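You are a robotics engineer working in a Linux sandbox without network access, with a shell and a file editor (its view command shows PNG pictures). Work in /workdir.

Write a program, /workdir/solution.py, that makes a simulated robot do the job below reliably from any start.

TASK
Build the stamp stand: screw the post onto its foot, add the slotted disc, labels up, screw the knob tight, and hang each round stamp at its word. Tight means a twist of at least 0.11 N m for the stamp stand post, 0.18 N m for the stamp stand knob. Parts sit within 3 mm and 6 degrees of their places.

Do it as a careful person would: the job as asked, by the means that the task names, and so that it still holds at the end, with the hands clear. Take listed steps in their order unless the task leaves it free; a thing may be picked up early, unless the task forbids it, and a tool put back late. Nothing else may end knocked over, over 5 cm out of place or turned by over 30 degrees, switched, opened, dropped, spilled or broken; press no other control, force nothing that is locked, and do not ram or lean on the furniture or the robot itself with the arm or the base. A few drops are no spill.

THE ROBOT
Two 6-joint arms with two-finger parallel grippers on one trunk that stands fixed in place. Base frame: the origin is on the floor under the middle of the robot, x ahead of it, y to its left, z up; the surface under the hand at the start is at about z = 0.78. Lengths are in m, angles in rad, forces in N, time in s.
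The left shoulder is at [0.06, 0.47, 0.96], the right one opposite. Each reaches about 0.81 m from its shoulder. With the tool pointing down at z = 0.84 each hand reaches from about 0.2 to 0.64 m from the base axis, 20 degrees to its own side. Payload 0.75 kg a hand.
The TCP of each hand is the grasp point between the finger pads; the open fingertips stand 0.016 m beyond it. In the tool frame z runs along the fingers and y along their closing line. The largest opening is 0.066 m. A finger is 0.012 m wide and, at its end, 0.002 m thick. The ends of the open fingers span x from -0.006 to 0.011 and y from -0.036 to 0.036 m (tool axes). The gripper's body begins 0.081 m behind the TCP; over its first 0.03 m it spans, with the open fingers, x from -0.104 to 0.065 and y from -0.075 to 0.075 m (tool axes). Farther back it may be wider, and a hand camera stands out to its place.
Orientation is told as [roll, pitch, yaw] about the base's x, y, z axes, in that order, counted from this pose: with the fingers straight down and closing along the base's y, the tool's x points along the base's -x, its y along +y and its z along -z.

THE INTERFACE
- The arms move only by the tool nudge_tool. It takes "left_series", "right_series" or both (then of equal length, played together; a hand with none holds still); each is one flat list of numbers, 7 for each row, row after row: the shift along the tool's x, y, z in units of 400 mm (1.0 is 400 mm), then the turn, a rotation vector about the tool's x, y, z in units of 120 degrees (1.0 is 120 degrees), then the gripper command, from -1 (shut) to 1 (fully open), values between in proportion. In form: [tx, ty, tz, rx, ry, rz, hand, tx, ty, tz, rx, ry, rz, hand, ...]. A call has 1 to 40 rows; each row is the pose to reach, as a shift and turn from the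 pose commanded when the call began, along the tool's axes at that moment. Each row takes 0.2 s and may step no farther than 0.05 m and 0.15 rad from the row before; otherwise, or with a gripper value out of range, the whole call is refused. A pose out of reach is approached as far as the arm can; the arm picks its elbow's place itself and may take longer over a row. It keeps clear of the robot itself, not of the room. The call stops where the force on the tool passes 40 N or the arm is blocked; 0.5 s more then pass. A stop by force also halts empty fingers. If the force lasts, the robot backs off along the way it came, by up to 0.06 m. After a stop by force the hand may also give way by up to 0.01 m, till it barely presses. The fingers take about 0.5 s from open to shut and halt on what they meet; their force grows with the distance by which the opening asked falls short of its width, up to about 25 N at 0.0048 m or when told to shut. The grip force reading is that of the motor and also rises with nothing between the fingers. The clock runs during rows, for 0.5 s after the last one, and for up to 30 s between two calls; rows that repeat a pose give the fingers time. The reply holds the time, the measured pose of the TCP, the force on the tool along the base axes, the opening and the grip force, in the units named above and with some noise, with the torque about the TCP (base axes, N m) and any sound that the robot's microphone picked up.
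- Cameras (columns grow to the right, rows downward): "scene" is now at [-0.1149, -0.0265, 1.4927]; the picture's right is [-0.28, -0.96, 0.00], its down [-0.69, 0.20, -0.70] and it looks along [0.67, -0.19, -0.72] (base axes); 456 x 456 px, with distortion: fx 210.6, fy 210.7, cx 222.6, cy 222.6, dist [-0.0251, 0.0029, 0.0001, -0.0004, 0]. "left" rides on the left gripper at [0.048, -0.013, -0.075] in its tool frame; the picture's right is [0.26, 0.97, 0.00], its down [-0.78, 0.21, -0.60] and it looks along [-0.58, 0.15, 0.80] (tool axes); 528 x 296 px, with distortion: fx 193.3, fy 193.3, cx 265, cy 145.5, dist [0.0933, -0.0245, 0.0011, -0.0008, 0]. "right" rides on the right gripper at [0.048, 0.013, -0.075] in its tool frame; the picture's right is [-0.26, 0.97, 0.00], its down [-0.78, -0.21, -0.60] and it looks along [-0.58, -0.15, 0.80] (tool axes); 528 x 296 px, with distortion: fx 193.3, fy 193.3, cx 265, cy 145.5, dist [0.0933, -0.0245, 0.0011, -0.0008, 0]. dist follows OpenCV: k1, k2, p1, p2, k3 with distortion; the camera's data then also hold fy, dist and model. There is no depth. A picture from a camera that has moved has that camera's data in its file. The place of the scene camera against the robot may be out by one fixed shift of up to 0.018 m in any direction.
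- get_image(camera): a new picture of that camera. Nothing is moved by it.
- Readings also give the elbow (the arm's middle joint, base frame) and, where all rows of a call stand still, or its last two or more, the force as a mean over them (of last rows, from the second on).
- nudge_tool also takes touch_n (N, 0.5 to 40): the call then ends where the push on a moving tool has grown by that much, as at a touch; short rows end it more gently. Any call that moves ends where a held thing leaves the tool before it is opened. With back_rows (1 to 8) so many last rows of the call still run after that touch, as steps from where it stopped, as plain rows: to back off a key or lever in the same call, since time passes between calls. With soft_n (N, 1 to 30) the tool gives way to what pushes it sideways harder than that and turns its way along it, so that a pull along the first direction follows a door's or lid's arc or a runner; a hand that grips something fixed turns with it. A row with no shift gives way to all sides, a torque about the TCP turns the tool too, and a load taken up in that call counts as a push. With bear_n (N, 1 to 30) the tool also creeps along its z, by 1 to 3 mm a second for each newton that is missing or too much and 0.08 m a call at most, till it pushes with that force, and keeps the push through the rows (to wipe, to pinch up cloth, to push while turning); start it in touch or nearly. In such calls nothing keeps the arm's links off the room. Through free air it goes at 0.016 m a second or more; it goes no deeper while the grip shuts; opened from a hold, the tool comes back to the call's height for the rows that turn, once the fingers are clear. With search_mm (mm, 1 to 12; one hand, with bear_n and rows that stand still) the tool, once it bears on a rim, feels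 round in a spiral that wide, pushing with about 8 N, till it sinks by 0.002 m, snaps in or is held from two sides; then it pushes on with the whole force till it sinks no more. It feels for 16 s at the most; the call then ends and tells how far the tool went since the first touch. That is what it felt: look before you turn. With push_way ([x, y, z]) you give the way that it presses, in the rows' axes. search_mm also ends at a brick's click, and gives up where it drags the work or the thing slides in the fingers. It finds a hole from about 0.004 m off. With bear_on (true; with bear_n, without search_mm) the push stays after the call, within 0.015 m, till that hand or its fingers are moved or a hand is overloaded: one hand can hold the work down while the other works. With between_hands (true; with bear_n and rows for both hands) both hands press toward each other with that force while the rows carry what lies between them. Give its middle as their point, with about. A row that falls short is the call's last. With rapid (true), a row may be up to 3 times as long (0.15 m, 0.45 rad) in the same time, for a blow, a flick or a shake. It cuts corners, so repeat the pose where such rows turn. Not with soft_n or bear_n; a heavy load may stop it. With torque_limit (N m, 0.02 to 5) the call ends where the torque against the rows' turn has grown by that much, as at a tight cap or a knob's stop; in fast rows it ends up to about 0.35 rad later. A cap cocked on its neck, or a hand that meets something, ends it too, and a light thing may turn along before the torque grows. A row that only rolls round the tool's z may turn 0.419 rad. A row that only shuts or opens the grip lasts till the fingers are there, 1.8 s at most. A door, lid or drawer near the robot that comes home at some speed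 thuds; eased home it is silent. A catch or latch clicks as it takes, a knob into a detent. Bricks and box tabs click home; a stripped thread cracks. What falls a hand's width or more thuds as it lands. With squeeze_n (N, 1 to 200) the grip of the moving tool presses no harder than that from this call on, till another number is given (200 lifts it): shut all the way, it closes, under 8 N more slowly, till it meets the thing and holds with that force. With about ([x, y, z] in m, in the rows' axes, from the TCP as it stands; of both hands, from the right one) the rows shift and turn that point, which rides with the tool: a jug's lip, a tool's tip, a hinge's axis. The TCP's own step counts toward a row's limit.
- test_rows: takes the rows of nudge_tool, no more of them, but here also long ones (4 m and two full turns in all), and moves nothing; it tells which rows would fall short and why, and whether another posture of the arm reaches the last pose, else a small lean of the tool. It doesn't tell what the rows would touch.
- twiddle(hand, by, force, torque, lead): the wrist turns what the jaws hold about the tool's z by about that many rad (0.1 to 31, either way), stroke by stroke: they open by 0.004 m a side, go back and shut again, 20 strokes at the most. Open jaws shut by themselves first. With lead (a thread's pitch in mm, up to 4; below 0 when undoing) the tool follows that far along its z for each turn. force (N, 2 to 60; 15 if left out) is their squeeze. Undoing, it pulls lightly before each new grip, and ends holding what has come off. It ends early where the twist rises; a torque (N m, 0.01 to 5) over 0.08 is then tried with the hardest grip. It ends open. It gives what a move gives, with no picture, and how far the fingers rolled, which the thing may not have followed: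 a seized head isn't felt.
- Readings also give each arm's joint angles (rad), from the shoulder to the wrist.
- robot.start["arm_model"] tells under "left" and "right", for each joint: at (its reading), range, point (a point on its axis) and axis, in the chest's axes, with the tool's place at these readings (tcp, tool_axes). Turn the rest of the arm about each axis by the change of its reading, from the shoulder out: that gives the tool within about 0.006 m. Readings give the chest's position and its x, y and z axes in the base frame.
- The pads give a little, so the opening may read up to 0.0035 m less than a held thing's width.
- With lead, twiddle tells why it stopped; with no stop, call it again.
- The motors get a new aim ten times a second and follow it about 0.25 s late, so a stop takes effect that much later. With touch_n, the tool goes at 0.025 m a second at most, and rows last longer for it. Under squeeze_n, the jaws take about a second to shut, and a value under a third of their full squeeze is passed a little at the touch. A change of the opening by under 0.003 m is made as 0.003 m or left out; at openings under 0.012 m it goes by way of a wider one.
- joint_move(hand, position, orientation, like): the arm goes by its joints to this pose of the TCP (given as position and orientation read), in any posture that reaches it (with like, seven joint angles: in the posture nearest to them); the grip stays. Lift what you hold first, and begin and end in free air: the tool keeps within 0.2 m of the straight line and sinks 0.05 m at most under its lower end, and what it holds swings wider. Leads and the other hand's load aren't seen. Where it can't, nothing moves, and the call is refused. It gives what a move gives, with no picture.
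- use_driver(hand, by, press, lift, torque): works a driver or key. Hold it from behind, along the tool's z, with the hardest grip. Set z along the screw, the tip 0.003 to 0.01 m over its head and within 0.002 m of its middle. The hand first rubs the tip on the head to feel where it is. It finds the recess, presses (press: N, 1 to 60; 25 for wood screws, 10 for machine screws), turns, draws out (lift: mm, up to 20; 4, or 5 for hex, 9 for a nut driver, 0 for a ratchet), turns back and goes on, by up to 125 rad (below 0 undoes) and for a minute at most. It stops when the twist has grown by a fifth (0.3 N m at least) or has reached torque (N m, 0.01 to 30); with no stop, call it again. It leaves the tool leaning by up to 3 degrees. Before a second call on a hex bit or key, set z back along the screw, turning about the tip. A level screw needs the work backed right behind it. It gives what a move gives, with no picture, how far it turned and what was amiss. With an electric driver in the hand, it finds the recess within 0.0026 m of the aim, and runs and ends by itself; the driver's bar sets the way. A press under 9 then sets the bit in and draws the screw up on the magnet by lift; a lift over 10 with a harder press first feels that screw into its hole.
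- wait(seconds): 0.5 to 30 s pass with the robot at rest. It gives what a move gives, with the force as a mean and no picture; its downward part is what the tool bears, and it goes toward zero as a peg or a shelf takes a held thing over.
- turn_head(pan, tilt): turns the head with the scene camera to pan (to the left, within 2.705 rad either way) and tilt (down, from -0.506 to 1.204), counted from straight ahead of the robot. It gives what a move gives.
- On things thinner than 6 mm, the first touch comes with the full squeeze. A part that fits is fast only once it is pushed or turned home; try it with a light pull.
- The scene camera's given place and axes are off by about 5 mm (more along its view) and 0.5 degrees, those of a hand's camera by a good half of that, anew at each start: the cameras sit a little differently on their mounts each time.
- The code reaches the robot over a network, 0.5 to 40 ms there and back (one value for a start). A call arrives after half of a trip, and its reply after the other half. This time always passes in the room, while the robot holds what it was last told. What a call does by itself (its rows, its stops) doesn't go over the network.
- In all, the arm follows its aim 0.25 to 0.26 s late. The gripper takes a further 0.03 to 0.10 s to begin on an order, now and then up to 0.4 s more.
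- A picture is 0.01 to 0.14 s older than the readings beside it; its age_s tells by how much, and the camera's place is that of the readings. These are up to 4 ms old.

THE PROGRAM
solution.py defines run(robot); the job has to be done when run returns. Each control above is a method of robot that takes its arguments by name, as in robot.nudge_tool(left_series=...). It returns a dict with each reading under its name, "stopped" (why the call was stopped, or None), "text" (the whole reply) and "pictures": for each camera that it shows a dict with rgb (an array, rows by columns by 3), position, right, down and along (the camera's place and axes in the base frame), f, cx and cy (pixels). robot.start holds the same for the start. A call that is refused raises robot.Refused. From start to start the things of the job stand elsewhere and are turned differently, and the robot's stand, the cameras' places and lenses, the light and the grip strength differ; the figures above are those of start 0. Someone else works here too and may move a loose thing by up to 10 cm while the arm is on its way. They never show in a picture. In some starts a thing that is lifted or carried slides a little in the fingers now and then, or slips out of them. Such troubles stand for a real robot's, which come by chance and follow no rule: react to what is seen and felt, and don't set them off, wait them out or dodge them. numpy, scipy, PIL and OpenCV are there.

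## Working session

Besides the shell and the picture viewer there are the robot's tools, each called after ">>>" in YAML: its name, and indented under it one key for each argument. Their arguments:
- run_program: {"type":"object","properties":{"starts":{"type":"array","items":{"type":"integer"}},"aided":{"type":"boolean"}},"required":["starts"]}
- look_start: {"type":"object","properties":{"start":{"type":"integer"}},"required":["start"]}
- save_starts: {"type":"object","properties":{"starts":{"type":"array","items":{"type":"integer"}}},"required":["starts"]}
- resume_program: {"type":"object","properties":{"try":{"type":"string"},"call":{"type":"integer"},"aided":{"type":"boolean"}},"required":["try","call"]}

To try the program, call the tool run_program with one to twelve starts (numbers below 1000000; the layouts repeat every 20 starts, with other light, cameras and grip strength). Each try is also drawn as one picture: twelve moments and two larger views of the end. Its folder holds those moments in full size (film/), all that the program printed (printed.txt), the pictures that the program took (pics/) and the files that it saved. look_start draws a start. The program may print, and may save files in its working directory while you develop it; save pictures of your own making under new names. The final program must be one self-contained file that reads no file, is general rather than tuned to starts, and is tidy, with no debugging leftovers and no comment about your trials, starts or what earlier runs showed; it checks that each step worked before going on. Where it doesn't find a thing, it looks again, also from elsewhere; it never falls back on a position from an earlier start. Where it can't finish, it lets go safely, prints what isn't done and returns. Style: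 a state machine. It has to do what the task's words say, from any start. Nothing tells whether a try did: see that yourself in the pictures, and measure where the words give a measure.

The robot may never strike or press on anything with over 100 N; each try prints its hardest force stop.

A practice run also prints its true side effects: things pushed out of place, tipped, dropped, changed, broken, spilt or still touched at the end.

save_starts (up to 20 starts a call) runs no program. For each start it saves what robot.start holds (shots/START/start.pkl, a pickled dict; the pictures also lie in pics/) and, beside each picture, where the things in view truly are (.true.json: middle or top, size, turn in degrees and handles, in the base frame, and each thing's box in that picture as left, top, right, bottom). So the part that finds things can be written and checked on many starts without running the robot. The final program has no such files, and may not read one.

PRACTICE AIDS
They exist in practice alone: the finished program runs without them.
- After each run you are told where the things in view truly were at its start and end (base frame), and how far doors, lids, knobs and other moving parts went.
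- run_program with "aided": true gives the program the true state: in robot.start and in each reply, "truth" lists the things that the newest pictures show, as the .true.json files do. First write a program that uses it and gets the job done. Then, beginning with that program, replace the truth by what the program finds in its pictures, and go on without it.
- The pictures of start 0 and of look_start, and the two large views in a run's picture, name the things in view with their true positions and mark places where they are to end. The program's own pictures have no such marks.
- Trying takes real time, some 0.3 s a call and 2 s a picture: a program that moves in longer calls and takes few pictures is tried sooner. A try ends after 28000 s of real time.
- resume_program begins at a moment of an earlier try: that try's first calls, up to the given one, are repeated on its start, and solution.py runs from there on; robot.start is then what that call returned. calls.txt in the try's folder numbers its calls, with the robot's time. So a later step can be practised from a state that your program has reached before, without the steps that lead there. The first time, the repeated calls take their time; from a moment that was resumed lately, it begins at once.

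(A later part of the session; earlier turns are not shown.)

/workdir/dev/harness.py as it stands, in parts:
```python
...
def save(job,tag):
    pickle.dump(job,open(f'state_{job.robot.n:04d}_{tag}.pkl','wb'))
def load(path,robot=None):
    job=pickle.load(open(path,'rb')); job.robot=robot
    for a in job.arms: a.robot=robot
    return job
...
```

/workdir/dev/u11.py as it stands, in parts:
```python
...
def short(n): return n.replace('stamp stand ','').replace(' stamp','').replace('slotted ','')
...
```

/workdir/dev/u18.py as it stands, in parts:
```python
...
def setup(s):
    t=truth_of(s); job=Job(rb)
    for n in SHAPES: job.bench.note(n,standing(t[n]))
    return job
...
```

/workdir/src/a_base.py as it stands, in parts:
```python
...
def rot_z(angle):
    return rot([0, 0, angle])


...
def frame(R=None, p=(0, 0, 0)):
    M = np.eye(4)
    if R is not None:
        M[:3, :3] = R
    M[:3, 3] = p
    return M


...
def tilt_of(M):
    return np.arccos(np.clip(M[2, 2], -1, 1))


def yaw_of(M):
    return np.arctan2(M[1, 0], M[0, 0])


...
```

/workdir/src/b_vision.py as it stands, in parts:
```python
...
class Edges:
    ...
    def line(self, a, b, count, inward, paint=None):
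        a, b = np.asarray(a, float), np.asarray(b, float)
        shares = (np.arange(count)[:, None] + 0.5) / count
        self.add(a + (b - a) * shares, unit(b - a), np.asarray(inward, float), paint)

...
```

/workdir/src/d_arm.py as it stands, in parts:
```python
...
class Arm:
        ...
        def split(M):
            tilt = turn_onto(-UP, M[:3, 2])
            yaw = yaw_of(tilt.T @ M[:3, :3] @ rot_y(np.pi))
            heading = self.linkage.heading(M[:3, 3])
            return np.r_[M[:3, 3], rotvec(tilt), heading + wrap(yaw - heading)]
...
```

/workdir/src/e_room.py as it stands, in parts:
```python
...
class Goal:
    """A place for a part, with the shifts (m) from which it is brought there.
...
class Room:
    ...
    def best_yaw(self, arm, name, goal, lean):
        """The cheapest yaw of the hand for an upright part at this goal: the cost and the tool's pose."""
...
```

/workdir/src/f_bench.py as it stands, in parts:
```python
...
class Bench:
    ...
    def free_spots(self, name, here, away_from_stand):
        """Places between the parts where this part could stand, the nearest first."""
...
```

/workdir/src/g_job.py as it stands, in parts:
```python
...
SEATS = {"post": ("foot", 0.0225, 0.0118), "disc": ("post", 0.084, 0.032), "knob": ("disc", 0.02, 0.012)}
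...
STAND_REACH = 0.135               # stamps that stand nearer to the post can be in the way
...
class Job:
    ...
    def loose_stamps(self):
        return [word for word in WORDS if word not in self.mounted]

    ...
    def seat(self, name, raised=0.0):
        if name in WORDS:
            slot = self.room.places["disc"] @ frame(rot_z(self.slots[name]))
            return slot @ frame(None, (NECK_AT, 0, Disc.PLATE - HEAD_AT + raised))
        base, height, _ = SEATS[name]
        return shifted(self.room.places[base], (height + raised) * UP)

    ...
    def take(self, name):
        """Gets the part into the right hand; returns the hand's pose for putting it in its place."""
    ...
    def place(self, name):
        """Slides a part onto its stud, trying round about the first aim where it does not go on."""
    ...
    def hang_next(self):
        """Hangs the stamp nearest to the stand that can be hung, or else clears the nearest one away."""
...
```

```bash
cd /workdir; cat src/e_room.py src/f_bench.py
```

```text
from d_arm import *  # BUILD
# ---------------------------------------------------------------- planning

ROOMY, SNUG = 0.012, 0.003  # clearance that is ample, and the least that will do
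HOVER = 0.04                # how far from a part the hand stops to look
# Where each part is gripped: the fingertips' height on it, and its width there.
GRIPS = {word: (0.054, 0.0212) for word in WORDS}
GRIPS.update(post=(0.064, 0.02), knob=(0.003, 0.03), disc=(0.0065, 0.026))
LEANS = np.radians([0, 12, 22, -12, 32, -22, 42])
YAWS = np.radians(np.arange(-150, 151, 15))  # counted from the arm's heading
HAND_BOXES = (((-25, -77, -110), (25, 77, -75)), ((41, -29, -110), (69, 29, -67)),
              ((-106, -30, -140), (-30, 30, -85)), ((-40, -40, -200), (40, 40, -140)))


def gape(name):
    """The opening with which the fingers go round a part."""
    return GRIPS[name][1] + 0.011


def hand_balls(opening):
    """The hand as balls (x, y, z, radius) in the tool's frame."""
    fingers, balls = Fingers(opening), []
    for side in (-1, 1):
        for back in np.array([0, 5, 10, 16, 23, 31, 40, 50, 60, 72, 85]) / 1000:
            corners = np.array([fingers.corner(side, *which, back) for which in ((0, 0), (0, 1), (1, 1), (1, 0))])
            balls += [(*point, 0.04 * back) for point in (*corners, *(corners + np.roll(corners, 1, 0)) / 2)]
    for low, high in HAND_BOXES:
        grid = np.meshgrid(*(np.linspace(a, b, (b - a) // 22 + 2) / 1000 for a, b in zip(low, high)))
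        balls += [(*point, 0.008) for point in np.stack(grid, -1).reshape(-1, 3)]
    return np.array(balls)


def part_balls(name, hold):
    """A held part as balls in the tool's frame."""
    points = np.vstack(hoops(name, 0.02))
    return np.c_[apply(hold, points), np.zeros(len(points))]


def grasp(name, place, yaw, lean, off_axis=0.003):
    """The tool's pose for gripping an upright part; the pads' middle lies off the tool's axis."""
    turned = tool_pose((0, 0, 0), yaw, lean)
    pad = np.array([off_axis, 0, Fingers.TIP - 0.005])
    lowest = min(apply(turned, Fingers(0).corner(1, near, 0, 0))[2] for near in (0, 1))
    return shifted(turned, place[:3, 3] + np.r_[-apply(turned, pad)[:2], GRIPS[name][0] - lowest])


def lean_cost(lean):
    return 1.5 * abs(lean) + 3 * lean ** 2 + 0.2 * (lean < 0)


def upright_hand(pose, hold, place):
    """The pose, corrected so that the held part stands upright at the place."""
    R = turn_onto((pose @ hold)[:3, 2], UP) @ pose[:3, :3]
    return frame(R, place[:3, 3] - R @ hold[:3, 3])


def backed_off(pose, distance=HOVER):
    return shifted(pose, -distance * pose[:3, 2])


def cheapest(*options):
    return min(options, key=lambda option: option[0])


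class Goal:
    """A place for a part, with the shifts (m) from which it is brought there.

    touching names the parts that it is to touch; facing is the yaw from which the camera sees best."""

    def __init__(self, place, shifts=(), touching=(), facing=None):
        self.place, self.shifts, self.touching, self.facing = place, shifts, touching, facing

    def way(self, pose):
        return [shifted(pose, shift) for shift in self.shifts] + [pose] if self.shifts else [backed_off(pose), pose]


class Room:
    """Where the parts are, and how far a hand keeps from them and from the rest of the desk."""
    # Things that are not part of the job stand behind it: how far behind, and how high at most.
    BEHIND = ((0.025, 0.09), (0.075, 0.22), (0.14, 1.0))

    def __init__(self):
        self.places = {}
        self.back = 0.0

    def put(self, name, place):
        self.places[name] = place
        self.back = max(self.back, place[0, 3] + SHAPES[name].radius)

    def ceiling(self):
        """A height that clears all parts."""
        tops = [place[2, 3] + SHAPES[name].height for name, place in self.places.items()]
        return max(tops + [DESK_Z + SHAPES["post"].height]) + 0.022

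    def clearance(self, poses, balls, ignoring=()):
        points = np.vstack([apply(pose, balls[:, :3]) for pose in poses])
        radii = np.tile(balls[:, 3], len(poses))
        gaps = [(np.maximum(self.back + behind - points[:, 0], points[:, 2] - DESK_Z - height) - radii).min()
                for behind, height in self.BEHIND]
        low = points[:, 2] < self.ceiling()
        points, radii = points[low], radii[low]
        gaps += [(points[:, 2] - DESK_Z - radii)[radii > 0.001].min(initial=ROOMY)]
        for name, place in self.places.items():
            shape = SHAPES[name]
            if name in ignoring or not len(points):
                continue
            local = apply(inverse(place), points)
            radial, z = np.hypot(local[:, 0], local[:, 1]), local[:, 2]
            if radial.min() < shape.radius + 2 * ROOMY:
                for radius, bottom, top in shape.solids:
                    beside, beyond = radial - radius, np.maximum(bottom - z, z - top)
                    outside = np.hypot(np.maximum(beside, 0), np.maximum(beyond, 0))
                    gaps.append((outside + np.minimum(np.maximum(beside, beyond), 0) - radii).min())
        return min(gaps + [ROOMY])

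    def aloft(self, pose, balls):
        """The pose raised until these balls clear all parts."""
        lowest = (apply(pose, balls[:, :3])[:, 2] - balls[:, 3]).min()
        return shifted(pose, max(self.ceiling() - lowest, 0) * UP)

    def way_cost(self, arm, way, balls, ignoring):
        """The cost of coming down to the first of these poses and going on through them."""
        top = self.aloft(way[0], balls)
        if not all(map(arm.reaches, way)) or not arm.bends_to(arm.drawn_in(top)):
            return np.inf
        poses = [arm.drawn_in(blend(a, b, share)) for a, b in zip([top, *way], way) for share in (0.25, 0.5, 0.75, 1)]
        gap = self.clearance(poses, balls, ignoring)
        return np.inf if gap < SNUG else ((ROOMY - gap) / ROOMY) ** 2 * 6

    def best_yaw(self, arm, name, goal, lean):
        """The cheapest yaw of the hand for an upright part at this goal: the cost and the tool's pose."""
        heading = arm.linkage.heading(goal.place[:3, 3])
        hand, best = hand_balls(gape(name)), (np.inf, None)
        costs = 0.1 * abs(YAWS)
        if goal.facing is not None:
            costs = costs + 0.25 * wrap(heading + YAWS - goal.facing) ** 2
        for cost, turn in sorted(zip(costs, YAWS)):
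            pose = grasp(name, goal.place, heading + turn, lean)
            if cost < best[0] and arm.reaches(pose):
                balls = np.vstack([hand, part_balls(name, inverse(pose) @ goal.place)])
                cost += self.way_cost(arm, goal.way(pose), balls, (name, *goal.touching))
                best = cheapest(best, (cost, pose))
        return best

    def best_grasp(self, arm, name, *goals, limit=np.inf):
        """The cheapest grasp that suits all these goals: the cost and the tool's pose at each."""
        best = (limit, None)
        for lean in LEANS:
            cost, poses = lean_cost(lean), []
            for goal in goals:
                if cost < best[0]:
                    more, pose = self.best_yaw(arm, name, goal, lean)
                    cost, poses = cost + more, [*poses, pose]
            best = cheapest(best, (cost, poses))
        return best if best[1] else (np.inf, None)
from e_room import *  # BUILD
# ---------------------------------------------------------------- looking and handling

# Views of the desk: the place looked at (x, y), and the hand's yaw and lean in degrees.
SURVEY = {
    "left": ((0.25, -0.1, 0, -10), (0.4, 0.0, 0, -10), (0.4, 0.05, 30, -10), (0.55, 0.05, 90, -10),
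             (0.4, 0.1, 60, -10), (0.4, 0.08, 10, 20), (0.25, 0.2, -90, -10), (0.35, 0.2, -120, -10)),
    "right": ((0.4, -0.45, -120, -10), (0.45, -0.4, -90, -10), (0.55, -0.05, -90, -10), (0.45, -0.4, -60, -10),
              (0.4, -0.45, -30, -10), (0.4, -0.25, -30, -10), (0.25, -0.1, 0, -10), (0.35, -0.25, 30, 20),
              (0.4, -0.3, 60, -10), (0.35, -0.35, 120, -10), (0.4, -0.35, 150, -10), (0.4, -0.25, 150, -10),
              (0.4, -0.15, 150, -10)),
}
PARKED = {"left": tool_pose((0.27, 0.36, 1.05), -0.4), "right": tool_pose((0.28, -0.48, 1.05), 0.0)}
CLOSE_UP = [0.005, 0.005, 0.0015, 0.01, 0.01, 0.05]
IN_HAND = [0.003, 0.003, 0.003, 0.03, 0.06, 0.05]


class Lost(Trouble):
    """A part is not where it was."""

    def __init__(self, name):
        super().__init__(f"the {name} is not where it was")
        self.name = name


class Bench:
    """Both arms at the desk: finding parts, picking them up and setting them down."""

    def __init__(self, robot):
        self.left, self.right = self.arms = Arm(robot, "left"), Arm(robot, "right")
        self.room = Room()
        self.area = []  # places where parts have stood; the desk between them is free to use

    def balls(self, arm):
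        hand = hand_balls(max(arm.opening, arm.aimed_opening))
        return np.vstack([hand, part_balls(arm.held, arm.hold)]) if arm.held else hand

    def park(self, arm):
        if apart(arm.pose, PARKED[arm.side]) > 0.03:
            arm.regain_track()
            arm.move(self.room.aloft(arm.pose, self.balls(arm)), PARKED[arm.side])

    def travel(self, arm, pose):
        """Goes up clear of all parts, across and down to the pose, the other arm out of the way."""
        self.park(self.left if arm is self.right else self.right)
        arm.regain_track()
        ends = [self.room.aloft(end, self.balls(arm)) for end in (arm.pose, pose)]
        arm.move(*ends, pose)

    def views(self, arm, outlooks, distance=0.28, z=DESK_Z + 0.03):
        found = []
        arm.aimed_opening = FULL_OPENING
        for x, y, yaw, lean in outlooks:
            pose = arm.view_pose(np.array([x, y, z]), np.radians(yaw), np.radians(lean), distance)
            if pose is not None:
                self.travel(arm, pose)
                found.append(arm.look())
        return found

    def calibrate(self, views):
        """Finds the arms' errors from the fingers and from parts that several views show."""
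        calibration = Calibration(self.arms)
        for arm in self.arms:
            sights = [Sight(view, Fingers(view.opening), inverse(arm.mount), [0.004] * 3 + [0.005] * 3, 20)
                      for view in views if view.arm is arm]
            for sight in sorted(sights, key=lambda sight: -sight.support)[:3]:
                calibration.add(None, sight)
        calibration.solve()
        for view in views:
            view.mask_fingers()
        for names, slack in ((("disc", "foot", *WORDS[:8]), 0.025), (tuple(FACES), 0.004)):
            calibration.forget_parts()
            for name, (place, sights) in find_all(names, views, slack).items():
                calibration.places[name] = place
                for sight in sights:
                    calibration.add(name, sight)
            calibration.solve()
        return calibration.places

    def note(self, name, place):
        self.room.put(name, place)
        self.area.append(place[:2, 3])

    def locate(self, view, name, reach=0.005):
        """Corrects an upright part's place from a picture taken near it."""
        expected = self.room.places[name]
        sight = sight_of(view, name, expected, CLOSE_UP, reach)
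        if name == "disc" and sight.support < 0.75:
            turn = wrap(10 * (slot_angle(view, expected) - yaw_of(expected))) / 10
            again = sight_of(view, name, expected @ frame(rot_z(turn)), CLOSE_UP, reach)
            sight = max(sight, again, key=lambda sight: sight.support)
        log("locate", name, sight, expected)  # BUILD
        if sight.support < 0.45:
            raise Lost(name)
        self.room.places[name] = frame(rot_z(yaw_of(sight.place)), sight.place[:3, 3])
        return self.room.places[name]

    def look_at_held(self, arm):
        """Measures how the part lies in the fingers, where it may have slid or swung; returns the picture."""
        view, sights = arm.look(), []
        pads = frame(None, (0.003, 0, Fingers.TIP - 0.003))
        for swing, turn in itertools.product((0, -0.06, 0.06, -0.13, 0.13), (0, -0.14, 0.14)):
            if turn == 0 or arm.held == "disc":
                hold = pads @ frame(rot_y(swing)) @ inverse(pads) @ arm.hold @ frame(rot_z(turn))
                sights.append(Sight(view, SHAPES[arm.held], inverse(arm.mount) @ hold, IN_HAND, 8))
                if sights[-1].support > 0.7:
                    break
        sight = max(sights, key=lambda sight: sight.support)
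        log("held", arm.held, len(sights), sight, arm.pose @ arm.hold)  # BUILD
        if sight.support > 0.4:
            arm.hold = arm.mount @ sight.pose
        view.hide_part(arm.held, arm.pose @ arm.hold)
        return view

    def close_on(self, arm, name, place):
        arm.set_opening(0.0)
        if not -0.005 < arm.opening - GRIPS[name][1] < 0.002:
            log("opening", arm.opening)  # BUILD
            raise Lost(name)
        if name != "disc":
            place = standing(place[:2, 3], place[2, 3], yaw_of(arm.pose) + np.pi)
        arm.hold = inverse(arm.pose) @ place
        arm.hold[1, 3] = 0.0

    def pick(self, arm, name, pose):
        """Grips the part as planned, wherever it has shifted to, and lifts it a little."""
        offset = pose[:3, 3] - self.room.places[name][:3, 3]
        arm.aimed_opening = gape(name)
        self.travel(arm, backed_off(pose))
        pose = frame(pose[:3, :3], self.locate(arm.look(), name)[:3, 3] + offset)
        arm.move(backed_off(pose, HOVER / 2), pose, speed=SLOW)
        place = self.locate(arm.look(), name, 0.003)
        pose = frame(pose[:3, :3], place[:3, 3] + offset)
        arm.settle(pose, 0.0012)
        log("grip", name, between(pose, arm.pose) * 1000, truth(name))  # BUILD
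        self.close_on(arm, name, place)
        arm.held = name
        del self.room.places[name]
        arm.move(shifted(pose, 0.004 * UP), backed_off(pose), speed=SLOW)

    def let_go(self, arm, place):
        """Opens the fingers round the part, which rests at this place, and draws them back."""
        name, arm.held = arm.held, None
        self.room.places[name] = frame(rot_z(yaw_of(arm.pose @ arm.hold)), place[:3, 3])
        arm.set_opening(gape(name))
        arm.back_off(HOVER)

    def set_down(self, arm, spot, pose):
        """Stands the held part at the spot, the hand turned as in this pose."""
        name = arm.held
        self.travel(arm, backed_off(pose))
        self.look_at_held(arm)
        pose = upright_hand(pose, arm.hold, spot)
        arm.move(shifted(pose, 0.005 * UP), speed=SLOW)
        arm.move(shifted(pose, -0.001 * UP), speed=SLOW, free=False)
        self.let_go(arm, spot)
        self.locate(arm.look(), name)

    def free_spots(self, name, here, away_from_stand):
        """Places between the parts where this part could stand, the nearest first."""
        hull, spots = cv2.convexHull(np.float32(self.area)), []
        for xy in Plan().xy[::8, ::8].reshape(-1, 2):
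            if cv2.pointPolygonTest(hull, tuple(xy), False) >= 0:
                spot = standing(xy)
                gap = min(apart(spot, place) - SHAPES[other].radius
                          for other, place in self.room.places.items() if other != name)
                if gap > SHAPES[name].radius + 0.016 and apart(spot, self.room.places["foot"]) > away_from_stand:
                    spots.append(spot)
        return sorted(spots, key=lambda spot: apart(spot, here))

    def plan_shift(self, name, away_from_stand, limit=np.inf):
        """A way for either arm to move the part to where the right hand can take it well.

        Returns the cost, the arm, its poses at both ends and the new place."""
        here, best = self.room.places[name], (limit, None)
        firsts = [(lean_cost(lean) + cost, arm, lean, pose) for arm in self.arms for lean in LEANS
                  for cost, pose in [self.room.best_yaw(arm, name, Goal(here), lean)]]
        least = cheapest(*firsts)[0]
        for spot in self.free_spots(name, here, away_from_stand):
            carry = 4 * apart(spot, here)
            if least + carry < best[0]:
                onward = self.room.best_grasp(self.right, name, Goal(spot), limit=best[0] - least - carry)[0]
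                for first, arm, lean, pose in firsts:
                    if first + carry + onward < best[0]:
                        second, end = self.room.best_yaw(arm, name, Goal(spot), lean)
                        best = cheapest(best, (first + second + carry + onward, (arm, pose, end, spot)))
        return best

    def shift(self, name, plan):
        arm, pose, end, spot = plan
        log("shift", name, arm.side, spot[:2, 3], 180 - np.degrees(tilt_of(pose)))  # BUILD
        self.pick(arm, name, pose)
        self.set_down(arm, spot, end)
```

```bash
cd /workdir; cat src/g_job.py; cat src/devlog.py; cat dev/full.py; cat dev/u18.py; cat dev/harness.py
```

```text
from f_bench import *  # BUILD
# ---------------------------------------------------------------- the job

# What each part sits on, the height of its seat over that part's base, and of the stud's tip over the seat.
SEATS = {"post": ("foot", 0.0225, 0.0118), "disc": ("post", 0.084, 0.032), "knob": ("disc", 0.02, 0.012)}
LEAD_IN = 0.007  # how far a part slides onto its stud before the thread takes
ROLL_LIMIT = 2.7
TIGHT = {"post": (0.11, 0.19), "knob": (0.18, 0.27)}  # the twist asked, and the twist aimed at
NECK_AT, HEAD_AT = 0.0675, 0.051  # a hung stamp's distance from the post, and its head's underside
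ENTRY, LIFTED = 0.0355, 0.0045    # a stamp goes into its slot from this far out, and this much raised
STAND_REACH = 0.135               # stamps that stand nearer to the post can be in the way


class State(enum.Enum):
    SURVEY = enum.auto()
    PLACE_POST = enum.auto()
    SCREW_POST = enum.auto()
    PLACE_DISC = enum.auto()
    PLACE_KNOB = enum.auto()
    SCREW_KNOB = enum.auto()
    READ_LABELS = enum.auto()
    HANG_STAMP = enum.auto()
    END = enum.auto()


class Job:
    def __init__(self, robot):
        self.robot = robot
        self.bench = Bench(robot)
        self.room, self.arms, self.arm = self.bench.room, self.bench.arms, self.bench.right
        self.mounted, self.tight = [], []
        self.slots = {}  # the turn of each word's slot from the disc's x axis
        self.state = State.SURVEY

    def run(self):
        steps = {
            State.SURVEY: self.survey,
            State.PLACE_POST: lambda: self.place("post"),
            State.SCREW_POST: lambda: self.screw("post"),
            State.PLACE_DISC: lambda: self.place("disc"),
            State.PLACE_KNOB: lambda: self.place("knob"),
            State.SCREW_KNOB: lambda: self.screw("knob"),
            State.READ_LABELS: self.read_labels,
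            State.HANG_STAMP: self.hang_next,
        }
        while self.state is not State.END:
            checkpoint(self)  # BUILD
            steps[self.state]()
            self.state = self.next_state()

    def next_state(self):
        """The first step that is still to do."""
        for state, done in ((State.PLACE_POST, "post" in self.mounted), (State.SCREW_POST, "post" in self.tight),
                            (State.PLACE_DISC, "disc" in self.mounted),
                            (State.PLACE_KNOB, "knob" in self.mounted), (State.SCREW_KNOB, "knob" in self.tight),
                            (State.READ_LABELS, self.slots), (State.HANG_STAMP, not self.loose_stamps())):
            if not done:
                return state
        return State.END

    def loose_stamps(self):
        return [word for word in WORDS if word not in self.mounted]

    def survey(self):
        views = [view for arm in self.arms for view in self.bench.views(arm, SURVEY[arm.side])]
        for name, place in self.bench.calibrate(views).items():
            self.bench.note(name, place)

    # ------------------------------------------------------------ where things belong

    def seat(self, name, raised=0.0):
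        if name in WORDS:
            slot = self.room.places["disc"] @ frame(rot_z(self.slots[name]))
            return slot @ frame(None, (NECK_AT, 0, Disc.PLATE - HEAD_AT + raised))
        base, height, _ = SEATS[name]
        return shifted(self.room.places[base], (height + raised) * UP)

    def goal(self, name):
        seat = self.seat(name)
        if name in WORDS:
            return Goal(seat, (ENTRY * seat[:3, 0] + LIFTED * UP, LIFTED * UP), ("disc",), yaw_of(seat))
        return Goal(seat, ((SEATS[name][2] + 0.015) * UP,), ("foot", "post", "disc"))

    def locate_stand(self, view, name):
        """Corrects the place of the whole stand from one of its parts."""
        for other in self.mounted:
            if other != name and self.room.places[other][2, 3] + SHAPES[other].height > self.room.places[name][2, 3] + SHAPES[name].height:
                view.hide_part(other, self.room.places[other])
        before = self.room.places[name]
        after = self.bench.locate(view, name)
        change = at_height(after, 0) @ inverse(at_height(before, 0))
        for other in ("foot", *self.mounted):
            if other != name:
                self.room.places[other] = change @ self.room.places[other]
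        return after

    # ------------------------------------------------------------ the steps

    def take(self, name):
        """Gets the part into the right hand; returns the hand's pose for putting it in its place."""
        for relayed in (False, True):
            cost, poses = self.room.best_grasp(self.arm, name, Goal(self.room.places[name]), self.goal(name))
            log("take", name, cost, poses and 180 - np.degrees(tilt_of(poses[0])))  # BUILD
            plan = not relayed and cost > 2.5 and self.bench.plan_shift(name, STAND_REACH * (name in WORDS), cost - 1.5)[1]
            if not plan:
                break
            self.bench.shift(name, plan)
        if not poses:
            raise Trouble(f"no way to take the {name}")
        self.bench.pick(self.arm, name, poses[0])
        return poses[1]

    def place(self, name):
        """Slides a part onto its stud, trying round about the first aim where it does not go on."""
        arm, (base, _, stud) = self.arm, SEATS[name]
        pose = self.take(name)

        def hand(raised, offset=0 * UP):
            return shifted(upright_hand(pose, arm.hold, self.seat(name, stud + raised)), offset)
        self.bench.travel(arm, hand(0.01))
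        for offset in (0 * UP, *(0.0012 * spokes(np.arange(6) * np.pi * 2 / 3 + np.arange(6) // 3 * np.pi)[0])):
            view = self.bench.look_at_held(arm)
            if name != "disc":
                self.locate_stand(view, base)
            arm.glide(hand(0.01, offset), hand(0.002, offset), 0.0005)
            log("over", name, truth(name, base))  # BUILD
            arm.move(hand(-0.005, offset), speed=SLOW / 2, free=False)
            short = (arm.pose - hand(-0.005))[2, 3]
            log("short", short * 1000, (arm.pose - hand(-0.005, offset))[:2, 3] * 1000, arm.reply["right_ft_force"], truth(name, base))  # BUILD
            if short < 0.0018:
                break
            arm.move(hand(0.01, offset), speed=SLOW)
        else:
            raise Trouble(f"the {name} does not go onto the stud")
        rest = 0.0 if name == "disc" else stud - LEAD_IN
        arm.move(hand(rest - stud - 0.001, offset), speed=SLOW / 2, free=False)
        self.bench.let_go(arm, self.seat(name, rest))
        found = self.bench.locate(arm.look(), name)
        log("placed", truth(name, base))  # BUILD
        if apart(found, self.seat(name)) > 0.004 or (found - self.seat(name, rest))[2, 3] > 0.0035:
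            raise Trouble(f"the {name} is not down on its stud")
        self.mounted.append(name)

    def grip_to_turn(self, name, roll):
        """Grips the part on the tool's axis, the wrist rolled this far, and bears down on the stand."""
        arm = self.arm

        def hand():
            place = self.room.places[name]
            return grasp(name, place, arm.linkage.heading(place[:3, 3]) - roll, 0.0, off_axis=0.0)
        arm.regain_track()
        if np.linalg.norm((arm.pose - hand())[:3, 3]) < 0.01:
            arm.roll(roll - arm.angles[5])
        else:
            self.bench.travel(arm, backed_off(hand()))
            self.locate_stand(arm.look(), name)
        arm.move(hand(), speed=SLOW)
        self.locate_stand(arm.look(), name)
        arm.settle(hand(), 0.001)
        self.bench.close_on(arm, name, self.room.places[name])
        arm.send([shifted(arm.command, -0.004 * UP)])

    def ease_grip(self, name):
        self.arm.send([shifted(self.arm.command, 0.003 * UP)])
        self.arm.set_opening(gape(name))

    def screw(self, name):
        """Runs the part down in long strokes, then tightens it in short ones."""
        arm, (asked, aim) = self.arm, TIGHT[name]
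        arm.aimed_opening = gape(name)
        seated = False
        for _ in range(12):
            self.grip_to_turn(name, -1.5 if seated else -ROLL_LIMIT)
            twists = []
            while seated and len(twists) < 14:
                arm.roll(0.12)
                twists.append(arm.twist(3))
                log("tighten", twists[-1], truth(name, "foot", "disc"))  # BUILD
                if twists[-1] > aim or len(twists) > 3 and min(twists[-4:]) > asked + 0.02:
                    self.tight.append(name)
                    break
                seated = len(twists) < 4 or max(twists) > 0.07
            if not twists:
                seated = bool(arm.roll(ROLL_LIMIT - arm.angles[5], torque_limit=0.1))
                log("stroke", seated, arm.angles[5], arm.twist(), arm.reply["right_ft_force"], truth(name, "foot", "disc"))  # BUILD
            self.ease_grip(name)
            if name in self.tight:
                break
        else:
            raise Trouble(f"the {name} does not come tight")
        arm.back_off(HOVER)
        arm.regain_track()
        view = arm.look()
        self.locate_stand(view, name)
        self.locate_stand(view, SEATS[name][0])
        log("gap", (self.room.places[name] - self.seat(name))[2, 3] * 1000, truth(name, "foot", "disc"))  # BUILD

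    def read_labels(self):
        """Matches the labels to the stamps by their colours."""
        x, y = self.room.places["disc"][:2, 3]
        sights = []
        for view in self.bench.views(self.arm, ((x, y, 90, -10), (x, y, -30, -10)), 0.2, self.room.places["disc"][2, 3]):
            sights.append(sight_of(view, "disc", self.locate_stand(view, "disc"), CLOSE_UP, 0.002))
        likeness = label_colours(sights)
        labels, words = linear_sum_assignment(-likeness)
        log("labels", [WORDS[k] for k in words], likeness[labels, words])  # BUILD
        if likeness[labels, words].min() < 0.15:
            raise Trouble("the labels are not clear")
        self.slots = {WORDS[word]: label * np.pi / 5 for label, word in zip(labels, words)}

    def hang_next(self):
        """Hangs the stamp nearest to the stand that can be hung, or else clears the nearest one away."""
        places = self.room.places
        words = sorted(self.loose_stamps(), key=lambda word: apart(places[word], places["foot"]))
        for word in words:
            if self.room.best_grasp(self.arm, word, Goal(places[word]), self.goal(word), limit=3.5)[1]:
                return self.hang(word)
        if apart(places[words[0]], places["foot"]) < STAND_REACH:
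            cost, plan = self.bench.plan_shift(words[0], STAND_REACH)
            if plan:
                return self.bench.shift(words[0], plan)
        self.hang(words[0])

    def hang(self, word):
        arm = self.arm
        pose = self.take(word)

        def hand(out, raised):
            seat = self.seat(word, raised)
            return upright_hand(pose, arm.hold, shifted(seat, out * seat[:3, 0]))
        self.bench.travel(arm, hand(ENTRY, LIFTED))
        self.locate_stand(self.bench.look_at_held(arm), "disc")
        arm.glide(hand(ENTRY, LIFTED), hand(0.0235, LIFTED), 0.0008)
        arm.move(hand(0.0, LIFTED), speed=SLOW / 2, free=False)
        log("in", between(self.seat(word), arm.pose @ arm.hold) * 1000, truth(word, "disc"))  # BUILD
        arm.move(hand(0.0, -0.001), speed=SLOW / 2, free=False)
        self.bench.let_go(arm, self.seat(word))
        view = arm.look()
        found = self.bench.locate(view, word)
        self.mounted.append(word)
        self.locate_stand(view, "disc")
        log("hung", word, between(self.seat(word), self.room.places[word])[:3] * 1000, truth(word, "disc"))  # BUILD
"dev only"
import numpy as np
STATE={'f':None,'robot':None}
def log(*a):
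    if STATE['f'] is None: return
    out=[]
    for i,x in enumerate(a):
        if hasattr(x,'support'):
            from a_base import between
            out.append('sup %.2f n %d'%(x.support,x.count)); 
            if i+1<len(a) and np.shape(a[i+1])==(4,4): out.append('d '+str((between(a[i+1],x.place)*1000).round(1))+' at '+str((x.place[:3,3]*1000).round(1))); break
        elif isinstance(x,float): out.append('%.4g'%x)
        else: out.append(str(x))
    r=STATE['robot']; print('[%d %.0f]'%(r.n,r.t) if r else '',*out,file=STATE['f'],flush=True)
def truth(*names):
    r=STATE['robot']
    if r is None: return ''
    return '; '.join('%s %s y%d t%d'%(n,[round(c*1000) for c in t['centre']],t['yaw'],t['tilt']) for n in dict.fromkeys(names) for k,t in r.truth.items() if k in(n+' stamp','stamp stand '+n,'slotted '+n))
def checkpoint(job):
    if STATE['f'] is None: return
    import harness; log('==',job.state.name); harness.save(job,job.state.name)
import sys; sys.path.insert(0,'/workdir/dev')
from harness import *
import devlog
from g_job import *
def run(robot):
    robot=Rec(robot); devlog.STATE.update(f=open('dev.txt','w'),robot=robot)
    job=Job(robot)
    try: job.run()
    except Exception: print(traceback.format_exc()[-500:])
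    print('t',robot.t,robot.n,job.state,job.mounted)
from u11 import *
from g_job import *
rb=Rb(); rb.start=pickle.load(open('/workdir/shots/0/start.pkl','rb'))
def setup(s):
    t=truth_of(s); job=Job(rb)
    for n in SHAPES: job.bench.note(n,standing(t[n]))
    return job
def dry(s,yaw):
    job=setup(s); R=job.room; b=job.bench; out=[]
    def shift(name,plan): R.places[name]=plan[3]; out.append('{%s %s%d}'%(name,plan[0].side[0],round(180-np.degrees(tilt_of(plan[1])))))
    def pick(arm,name,pose): out.append('%s%d'%(name[:2],round(180-np.degrees(tilt_of(pose)))))
    def hang(w): job.take(w); R.places[w]=job.seat(w); job.mounted.append(w)
    b.shift,b.pick,job.hang=shift,pick,hang
    try:
        for n in SEATS: hang(n)
        R.places['disc']=R.places['disc']@frame(rot_z(yaw)); job.slots={w:k*np.pi/5 for k,w in enumerate(WORDS)}
        for i in range(20):
            if job.loose_stamps(): job.hang_next()
    except Trouble as e: out.append('!!! '+str(e))
    return out
if __name__=='__main__':
  for s in range(int(sys.argv[1]),20,2):
    t0=time.time(); print(s,*dry(s,s*1.7),'%.0fs'%(time.time()-t0),flush=True)
"dev only: records replies, saves the job's state at each step, resumes"
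import sys,pickle,os,time,traceback; sys.path.insert(0,'/workdir/src')
import numpy as np
np.set_printoptions(precision=2,suppress=True,linewidth=200)
class Rec:
    def __init__(s,robot,n=0):
        s._r=robot; s.start=robot.start; s.Refused=robot.Refused; s.n=n; s.f=open('log.pkl','wb'); pickle.dump((n,'start',{},robot.start),s.f); s.t=0; s.truth={}
    def __getattr__(s,name):
        if name.startswith('_'): raise AttributeError(name)
        def call(**k):
            r=getattr(s._r,name)(**k); s.n+=1; s.t=r.get('time_s',s.t)
            for t in r.get('truth') or []: s.truth[t['name']]=t
            pickle.dump((s.n,name,k,r),s.f); s.f.flush()
            return r
        return call
    def __reduce__(s): return (int,(0,))
def readlog(run):
    out=[]
    with open(f'/workdir/runs/{run}/log.pkl','rb') as f:
        while True:
            try: out.append(pickle.load(f))
            except EOFError: return out
def save(job,tag):
    pickle.dump(job,open(f'state_{job.robot.n:04d}_{tag}.pkl','wb'))
def load(path,robot=None):
    job=pickle.load(open(path,'rb')); job.robot=robot
    for a in job.arms: a.robot=robot
    return job
def resume(robot,run,n):
    import devlog,glob
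    robot=Rec(robot,n); devlog.STATE.update(f=open('dev.txt','w'),robot=robot)
    job=load(glob.glob(f'/workdir/runs/{run}/state_{n:04d}_*.pkl')[0],robot)
    return robot,job
def tr(robot,*names):
    return '; '.join('%s %s y%s t%s'%(n,t['centre'],t['yaw'],t['tilt']) for n in names for k,t in robot.truth.items() if n in k)
```

View /workdir/start0/pics/000_scene.png

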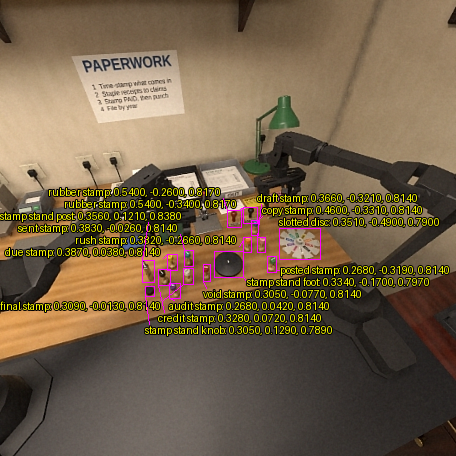

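```bash
cd /workdir/dev; cat u11.py; ls ../runs | tail -20; ls ../shots | head -50; cat ../shots/0/pics/*scene.true.json | python3 -c "
import json,sys
d=json.load(sys.stdin)
for t in (d if isinstance(d,list) else d.get('things',d)): print(t)
" | cut -c1-260
```

```text
from harness import *
from d_arm import *
import json
from dv import overlay,tile
class Rb: pass
def short(n): return n.replace('stamp stand ','').replace(' stamp','').replace('slotted ','')
def truth_of(start):
    truth={}
    for c in('scene','left','right'):
        for t in json.load(open(f'/workdir/shots/{start%20}/pics/000_{c}.true.json'))['things']: truth[short(t['name'])]=np.array(t['centre'][:2])
    return truth
def views_of(run,upto=1e9):
    L=readlog(run); rb=Rb(); rb.start=L[0][3]; arms={h:Arm(rb,h) for h in('left','right')}; V=[]
    for n,name,a,r in L[1:]:
        if n>upto: break
        if 'left_position' in r:
            for A in arms.values(): A.read(r)
        if name=='get_image': v=View(r['pictures'][a['camera']],arms[a['camera']]); v.n=n; V.append(v)
    return arms,V
def survey(arms,V,truth,show=True):
    cal=Calibration(list(arms.values())); t0=time.time()
    for h,a in arms.items():
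        S=[Sight(v,Fingers(v.opening),inverse(a.mount),[.004]*3+[.005]*3,reach=20) for v in V if v.arm is a]
        for s in sorted(S,key=lambda s:-s.support)[:3]: cal.add(None,s)
    cal.solve()
    for v in V: v.mask_fingers()
    for slack in(0.025,0.004):
        plan=Plan(); taken=[]; cal.forget_parts(); allS={}
        for name in ('disc','foot')+WORDS+('post','knob'):
            if slack>.01 and name in('final','credit','post','knob'): continue
            m,p,S=find(name,V,plan,taken,slack)
            if p is None: print(name,'none'); continue
            if show: print('  ',name,'%.2f'%m,(p[:2,3]-truth[name])*1000,len(S),np.array([s.support for s in S]).round(1).tolist() if 0 else '',end=';')
            taken.append((p[:2,3],SHAPES[name].radius+0.012)); allS[name]=S
            cal.places[name]=p
            if name=='disc': align_slots(S,p)
            for s in S: cal.add(name,s)
        cal.solve()
        chi={}
        for key,arm,q,pose,sc,rest in cal.records: e=sc@cal.linearise(key,arm,q,pose)[0]+rest; chi.setdefault(key if key not in WORDS else 'stamp',[]).append(e@e)
        print(); print({k:(len(c),int(np.median(c)),int(max(c))) for k,c in chi.items()},'%.1f s'%(time.time()-t0))
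    for a in arms.values(): print(a.side,a.errors*1000)
    return cal,allS
if __name__=='__main__':
  for run in sys.argv[1:]:
    arms,V=views_of(run); cal,allS=survey(arms,V,truth_of(int(run.split('start')[1])))
    C=label_colours(allS['disc']); r,c=linear_sum_assignment(-C); print([WORDS[k] for k in c],C[r,c])
    pickle.dump((arms,V,cal,allS),open(f'S_{run}.pkl','wb'))
004_start20
005_start0
005_start15
005_start4
005_start6
006_start0
007_start0
007_start12
007_start14
007_start7
008_start0
008_start1
008_start12
009_start12
010_start12
011_start12
012_start0
012_start1
012_start12
012_start4
0
1
10
11
12
13
14
15
16
17
18
19
2
3
4
5
6
7
8
9
{'name': 'stamp stand foot', 'centre': [0.334, -0.17, 0.797], 'size': [0.112, 0.112, 0.034], 'yaw': 91.0, 'tilt': 0, 'foot_top_z': [0.78, 0.814], 'box': [214, 251, 243, 277]}
{'name': 'slotted disc', 'centre': [0.351, -0.49, 0.79], 'size': [0.168, 0.167, 0.02], 'yaw': -37.0, 'tilt': 0, 'foot_top_z': [0.78, 0.8], 'box': [279, 228, 320, 259]}
{'name': 'void stamp', 'centre': [0.305, -0.077, 0.814], 'size': [0.028, 0.028, 0.069], 'yaw': -112.0, 'tilt': 0, 'foot_top_z': [0.78, 0.849], 'box': [203, 264, 210, 281]}
{'name': 'rush stamp', 'centre': [0.382, -0.266, 0.814], 'size': [0.028, 0.028, 0.069], 'yaw': -115.0, 'tilt': 0, 'foot_top_z': [0.78, 0.849], 'box': [243, 237, 251, 252]}
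{'name': 'due stamp', 'centre': [0.387, 0.038, 0.814], 'size': [0.028, 0.028, 0.069], 'yaw': -161.0, 'tilt': 0, 'foot_top_z': [0.78, 0.849], 'box': [167, 254, 177, 270]}
{'name': 'posted stamp', 'centre': [0.268, -0.319, 0.814], 'size': [0.028, 0.028, 0.069], 'yaw': -77.0, 'tilt': 0, 'foot_top_z': [0.78, 0.849], 'box': [267, 256, 276, 272]}
{'name': 'sent stamp', 'centre': [0.383, -0.026, 0.814], 'size': [0.028, 0.028, 0.069], 'yaw': -148.0, 'tilt': 0, 'foot_top_z': [0.78, 0.849], 'box': [184, 250, 193, 266]}
{'name': 'copy stamp', 'centre': [0.46, -0.331, 0.814], 'size': [0.028, 0.028, 0.069], 'yaw': -96.0, 'tilt': 0, 'foot_top_z': [0.78, 0.849], 'box': [251, 220, 258, 235]}
{'name': 'audit stamp', 'centre': [0.268, 0.042, 0.814], 'size': [0.028, 0.028, 0.069], 'yaw': -114.0, 'tilt': 0, 'foot_top_z': [0.78, 0.849], 'box': [169, 283, 180, 298]}
{'name': 'draft stamp', 'centre': [0.366, -0.321, 0.814], 'size': [0.028, 0.028, 0.069], 'yaw': -105.0, 'tilt': 0, 'foot_top_z': [0.78, 0.849], 'box': [257, 237, 265, 252]}
{'name': 'final stamp', 'centre': [0.309, -0.013, 0.814], 'size': [0.028, 0.028, 0.069], 'yaw': -56.0, 'tilt': 0, 'foot_top_z': [0.78, 0.849], 'box': [183, 268, 193, 284]}
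{'name': 'credit stamp', 'centre': [0.328, 0.072, 0.814], 'size': [0.028, 0.028, 0.069], 'yaw': 27.0, 'tilt': 0, 'foot_top_z': [0.78, 0.849], 'box': [158, 269, 170, 285]}
{'name': 'stamp stand post', 'centre': [0.356, 0.121, 0.838], 'size': [0.02, 0.02, 0.116], 'yaw': -62.0, 'tilt': 0, 'foot_top_z': [0.78, 0.896], 'box': [142, 260, 154, 282]}
{'name': 'stamp stand knob', 'centre': [0.305, 0.129, 0.789], 'size': [0.03, 0.03, 0.018], 'yaw': -114.0, 'tilt': 0, 'foot_top_z': [0.78, 0.798], 'box': [145, 286, 154, 296]}
{'name': 'rubber stamp', 'centre': [0.54, -0.34, 0.817], 'size': [0.06, 0.03, 0.075], 'yaw': -90.0, 'tilt': 0, 'foot_top_z': [0.78, 0.855], 'box': [243, 207, 257, 223]}
{'name': 'rubber stamp', 'centre': [0.54, -0.26, 0.817], 'size': [0.06, 0.03, 0.075], 'yaw': -94.0, 'tilt': 0, 'foot_top_z': [0.78, 0.855], 'box': [227, 210, 241, 227]}
```

```bash
cd /workdir/dev; cat > u19.py <<'EOF'
from u18 import *
def why(job,name):
    R=job.room; arm=job.arm
    for label,goal in (('pick',Goal(R.places[name])),('goal',job.goal(name))):
        print('  ',label,goal.place[:3,3].round(3),'yaw',round(np.degrees(yaw_of(goal.place))),[ '%.1f'%R.best_yaw(arm,name,goal,l)[0] for l in LEANS], 'L',[ '%.1f'%R.best_yaw(job.bench.left,name,goal,l)[0] for l in LEANS] if label=='pick' else '')
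    print('   back',R.back,'foot',R.places['foot'][:2,3], 'spots',len(job.bench.free_spots(name,R.places[name],STAND_REACH*(name in WORDS))))
def dry2(s,yaw):
    job=setup(s); R=job.room; b=job.bench; out=[]
    def shift(name,plan): R.places[name]=plan[3]; out.append('{%s %s%d}'%(name,plan[0].side[0],round(180-np.degrees(tilt_of(plan[1])))))
    def pick(arm,name,pose): out.append('%s%d'%(name[:2],round(180-np.degrees(tilt_of(pose)))))
    def hang(w): job.take(w); R.places[w]=job.seat(w); job.mounted.append(w)
    b.shift,b.pick,job.hang=shift,pick,hang
    try:
        for n in SEATS: hang(n)
        R.places['disc']=R.places['disc']@frame(rot_z(yaw)); job.slots={w:k*np.pi/5 for k,w in enumerate(WORDS)}
        for i in range(20):
            if job.loose_stamps(): job.hang_next()
    except Trouble as e:
        print(s,*out,e); why(job,str(e).split()[-1])
for s in map(int,sys.argv[1:]): dry2(s,s*1.7)
EOF
(python3 u19.py 0 4 1 2 5 > /tmp/a.txt &  python3 u19.py 7 11 18 13 16 > /tmp/b.txt; wait); cat /tmp/a.txt /tmp/b.txt
```

```text
0 po32 di0 no way to take the knob
   pick [0.3  0.13 0.78] yaw 0 ['inf', 'inf', 'inf', 'inf', 'inf', 'inf', 'inf'] L ['0.0', '0.0', '0.0', '0.2', '0.0', '0.2', '0.0']
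   goal [ 0.33 -0.17  0.91] yaw 0 ['0.0', '0.0', '0.0', '0.0', '0.0', '0.0', '0.0'] L 
   back 0.47350000000000003 foot [ 0.33 -0.17] spots 60
4 {post l12} po0 di0 no way to take the knob
   pick [0.46 0.1  0.78] yaw 0 ['inf', 'inf', 'inf', 'inf', 'inf', 'inf', 'inf'] L ['0.0', '0.0', '0.0', '0.2', '0.0', '0.2', '0.0']
   goal [ 0.44 -0.2   0.91] yaw 0 ['0.0', '0.0', '0.0', '0.0', '0.0', '0.0', '0.0'] L 
   back 0.5645 foot [ 0.44 -0.2 ] spots 70
1 po22 di0 {knob l0} kn0 se12 ru12 vo0 co0 du0 cr12 {final r12} {draft r12} po0 {draft r0} no way to take the draft
   pick [ 0.26 -0.16  0.78] yaw 0 ['0.1', '0.0', '0.0', '0.1', '0.0', '0.1', '0.0'] L ['inf', 'inf', 'inf', 'inf', '0.0', 'inf', '0.0']
   goal [ 0.46 -0.21  0.84] yaw -11 ['inf', 'inf', 'inf', 'inf', 'inf', 'inf', 'inf'] L 
   back 0.4545 foot [ 0.4 -0.2] spots 129
2 {post l12} po0 di0 kn32 fi0 ru12 du0 vo0 dr0 au12 cr22 {copy r32} po12 {sent l42} no way to take the sent
   pick [ 0.42 -0.04  0.78] yaw 0 ['0.0', '0.1', '0.1', '0.2', '0.1', '0.2', '0.1'] L ['inf', '0.0', '0.0', 'inf', '0.0', '0.2', '0.0']
   goal [ 0.51 -0.22  0.84] yaw -21 ['inf', 'inf', 'inf', 'inf', 'inf', 'inf', 'inf'] L 
   back 0.5255 foot [ 0.44 -0.2 ] spots 154
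5 po42 di0 kn0 fi0 po12 se0 co0 cr0 du12 no way to take the rush
   pick [ 0.52 -0.27  0.78] yaw 0 ['inf', 'inf', 'inf', 'inf', 'inf', 'inf', 'inf'] L ['inf', 'inf', 'inf', 'inf', 'inf', 'inf', 'inf']
   goal [ 0.36 -0.22  0.84] yaw 163 ['0.2', '0.3', '0.5', '0.2', '0.5', '0.2', '0.9'] L 
   back 0.5315 foot [ 0.42 -0.24] spots 195
7 {post l0} po0 di0 kn22 se0 dr0 co0 fi0 vo12 po12 cr12 au32 {rush r0} no way to take the rush
   pick [ 0.38 -0.36  0.78] yaw 0 ['0.0', '0.0', '0.0', '0.0', '0.0', '0.0', '0.0'] L ['inf', 'inf', 'inf', 'inf', 'inf', 'inf', 'inf']
   goal [ 0.52 -0.18  0.84] yaw -2 ['inf', 'inf', 'inf', 'inf', 'inf', 'inf', 'inf'] L 
   back 0.5295 foot [ 0.45 -0.17] spots 246
11 po12 di0 kn22 du12 se22 dr0 co0 au0 po0 {rush r22} fi0 {rush r0} no way to take the rush
   pick [ 0.37 -0.31  0.78] yaw 0 ['0.0', '0.0', '0.0', '0.1', '0.0', '0.1', '0.0'] L ['inf', 'inf', 'inf', 'inf', 'inf', 'inf', 'inf']
   goal [ 0.48 -0.13  0.84] yaw 27 ['inf', 'inf', 'inf', 'inf', 'inf', 'inf', 'inf'] L 
   back 0.47859999999999997 foot [ 0.42 -0.16] spots 175
18 po32 di0 {knob l0} kn0 dr0 vo22 se22 co0 po0 fi0 au22 {due r12} {rush r12} cr12 {rush r0} no way to take the rush
   pick [ 0.43 -0.36  0.78] yaw 0 ['0.0', '0.0', '0.0', '0.1', '0.0', '0.2', '0.0'] L ['inf', 'inf', 'inf', 'inf', 'inf', 'inf', 'inf']
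   goal [ 0.49 -0.2   0.84] yaw -11 ['inf', 'inf', 'inf', 'inf', 'inf', 'inf', 'inf'] L 
   back 0.4935 foot [ 0.42 -0.19] spots 140
13 po22 di0 kn32 du0 ru0 dr0 fi0 vo0 po12 cr0 {audit r0} au12 {copy r0} no way to take the copy
   pick [ 0.46 -0.4   0.78] yaw 0 ['0.0', '0.0', '0.0', '0.1', '0.0', '0.2', '0.0'] L ['inf', 'inf', 'inf', 'inf', 'inf', 'inf', 'inf']
   goal [ 0.52 -0.22  0.84] yaw 6 ['inf', 'inf', 'inf', 'inf', 'inf', 'inf', 'inf'] L 
   back 0.5235 foot [ 0.46 -0.23] spots 210
16 {post l0} po0 di0 kn22 co22 fi22 vo0 ru0 cr12 po0 du32 {sent l22} se0 {draft r0} no way to take the draft
   pick [ 0.34 -0.23  0.78] yaw 0 ['0.0', '0.0', '0.0', '0.2', '0.0', '0.2', '0.0'] L ['inf', 'inf', 'inf', 'inf', 'inf', 'inf', 'inf']
   goal [ 0.52 -0.14  0.84] yaw 10 ['inf', 'inf', 'inf', 'inf', 'inf', 'inf', 'inf'] L 
   back 0.533 foot [ 0.46 -0.15] spots 218
```

```bash
cd /workdir/dev; cat > u20.py <<'EOF'
from u11 import *
from PIL import Image,ImageDraw
W=300;H=210
im=Image.new('RGB',(W*4,H*5),'white'); d=ImageDraw.Draw(im)
for s in range(20):
    ox,oy=(s%4)*W,(s//4)*H
    P=lambda x,y:(ox+(0.3-y)*300,oy+(0.78-x)*300)
    things={}
    for c in('scene','left','right'):
        for t in json.load(open(f'/workdir/shots/{s}/pics/000_{c}.true.json'))['things']: things[t['name'],round(t['centre'][1],2)]=t
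    for t in things.values():
        n=short(t['name']); x,y=t['centre'][:2]
        if n in SHAPES:
            r=SHAPES[n].radius; a=P(x+r,y+r); b=P(x-r,y-r); d.ellipse([a,b],fill={'foot':'black','disc':'gray','post':'blue','knob':'red'}.get(n,'green'))
        else:
            yaw=np.radians(t['yaw']); R=rot_z(yaw)[:2,:2]; hx,hy=np.array(t['size'][:2])/2
            d.polygon([P(*(np.array([x,y])+R@[i*hx,j*hy])) for i,j in((1,1),(1,-1),(-1,-1),(-1,1))],outline='orange')
    d.text((ox+2,oy+2),str(s),fill='black'); d.rectangle([ox,oy,ox+W,oy+H],outline='gray')
    for x in(.2,.3,.4,.5,.6): d.line([P(x,.3),P(x,.28)],fill='black'); d.text(P(x+.02,.27),str(x),fill='black')
    a=P(.06+.585,-.47+.585);b=P(.06-.585,-.47-.585)
im.save('/workdir/v/a.png')
EOF
rm -f ../v/a.png; python3 u20.py
```

```text
Traceback (most recent call last):
  File "/workdir/dev/u20.py", line 16, in <module>
    yaw=np.radians(t['yaw']); R=rot_z(yaw)[:2,:2]; hx,hy=np.array(t['size'][:2])/2
                   ~^^^^^^^
KeyError: 'yaw'
```

View /workdir/v/a.png

```text
The path /workdir/v/a.png does not exist. Please provide a valid path.
```

```bash
cd /workdir/dev; sed -i "s/yaw=np.radians(t\['yaw'\])/yaw=np.radians(t.get('yaw',0))/" u20.py; python3 u20.py; python3 - <<'EOF'
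import json,collections
seen=collections.defaultdict(list)
for s in range(20):
    things={}
    for c in('scene','left','right'):
        for t in json.load(open(f'/workdir/shots/{s}/pics/000_{c}.true.json'))['things']: things[t['name'],round(t['centre'][1],2)]=t
    for t in things.values():
        if 'stand' in t['name'] or 'slotted' in t['name'] or (t['name'].endswith(' stamp') and 'rubber' not in t['name']): continue
        seen[t['name']].append((s,t['centre'],t['size'],t.get('yaw')))
for k,v in seen.items(): print(k,len(v),v[0],v[-1])
EOF
```

```text
Traceback (most recent call last):
  File "/workdir/dev/u20.py", line 16, in <module>
    yaw=np.radians(t.get('yaw',0)); R=rot_z(yaw)[:2,:2]; hx,hy=np.array(t['size'][:2])/2
                                                                        ~^^^^^^^^
KeyError: 'size'
Traceback (most recent call last):
  File "<stdin>", line 9, in <module>
KeyError: 'size'
```

View /workdir/v/a.png

```text
The path /workdir/v/a.png does not exist. Please provide a valid path.
```

```bash
cd /workdir/dev; sed -i "s/t\['size'\]\[:2\]/t.get('size',[.02,.02])[:2]/" u20.py; python3 u20.py; python3 - <<'EOF'
import json,collections
seen=collections.defaultdict(list)
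for s in range(20):
    things={}
    for c in('scene','left','right'):
        for t in json.load(open(f'/workdir/shots/{s}/pics/000_{c}.true.json'))['things']: things[t['name'],round(t['centre'][1],2)]=t
    for t in things.values():
        if 'stand' in t['name'] or 'slotted' in t['name'] or (t['name'].endswith(' stamp') and 'rubber' not in t['name']): continue
        seen[t['name']].append((s,t['centre'],t.get('size'),t.get('yaw')))
for k,v in seen.items(): print(k,len(v),v[0],v[-1])
EOF
```

```text
rubber stamp 19 (0, [0.54, -0.34, 0.817], [0.06, 0.03, 0.075], -90.0) (19, [0.54, -0.34, 0.817], [0.06, 0.03, 0.075], -90.0)
seal embosser lever 13 (1, [0.609, -0.04, 0.899], None, None) (19, [0.609, 0.01, 0.899], None, None)
seal embosser 3 (2, [0.645, 0.01, 0.824], [0.135, 0.19, 0.088], -90.0) (17, [0.595, 0.01, 0.824], [0.135, 0.19, 0.088], -90.0)
blunt pencil 1 (4, [0.622, -0.503, 0.784], [0.174, 0.008, 0.007], -92.0) (4, [0.622, -0.503, 0.784], [0.174, 0.008, 0.007], -92.0)
postal scale tare key 1 (14, [0.502, 0.405, 0.81], None, None) (14, [0.502, 0.405, 0.81], None, None)
postal scale 1 (14, [0.58, 0.46, 0.799], [0.2, 0.2, 0.038], -90.0) (14, [0.58, 0.46, 0.799], [0.2, 0.2, 0.038], -90.0)
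badge slot punch lever 2 (15, [0.619, -0.14, 0.893], None, None) (18, [0.669, -0.14, 0.893], None, None)
```

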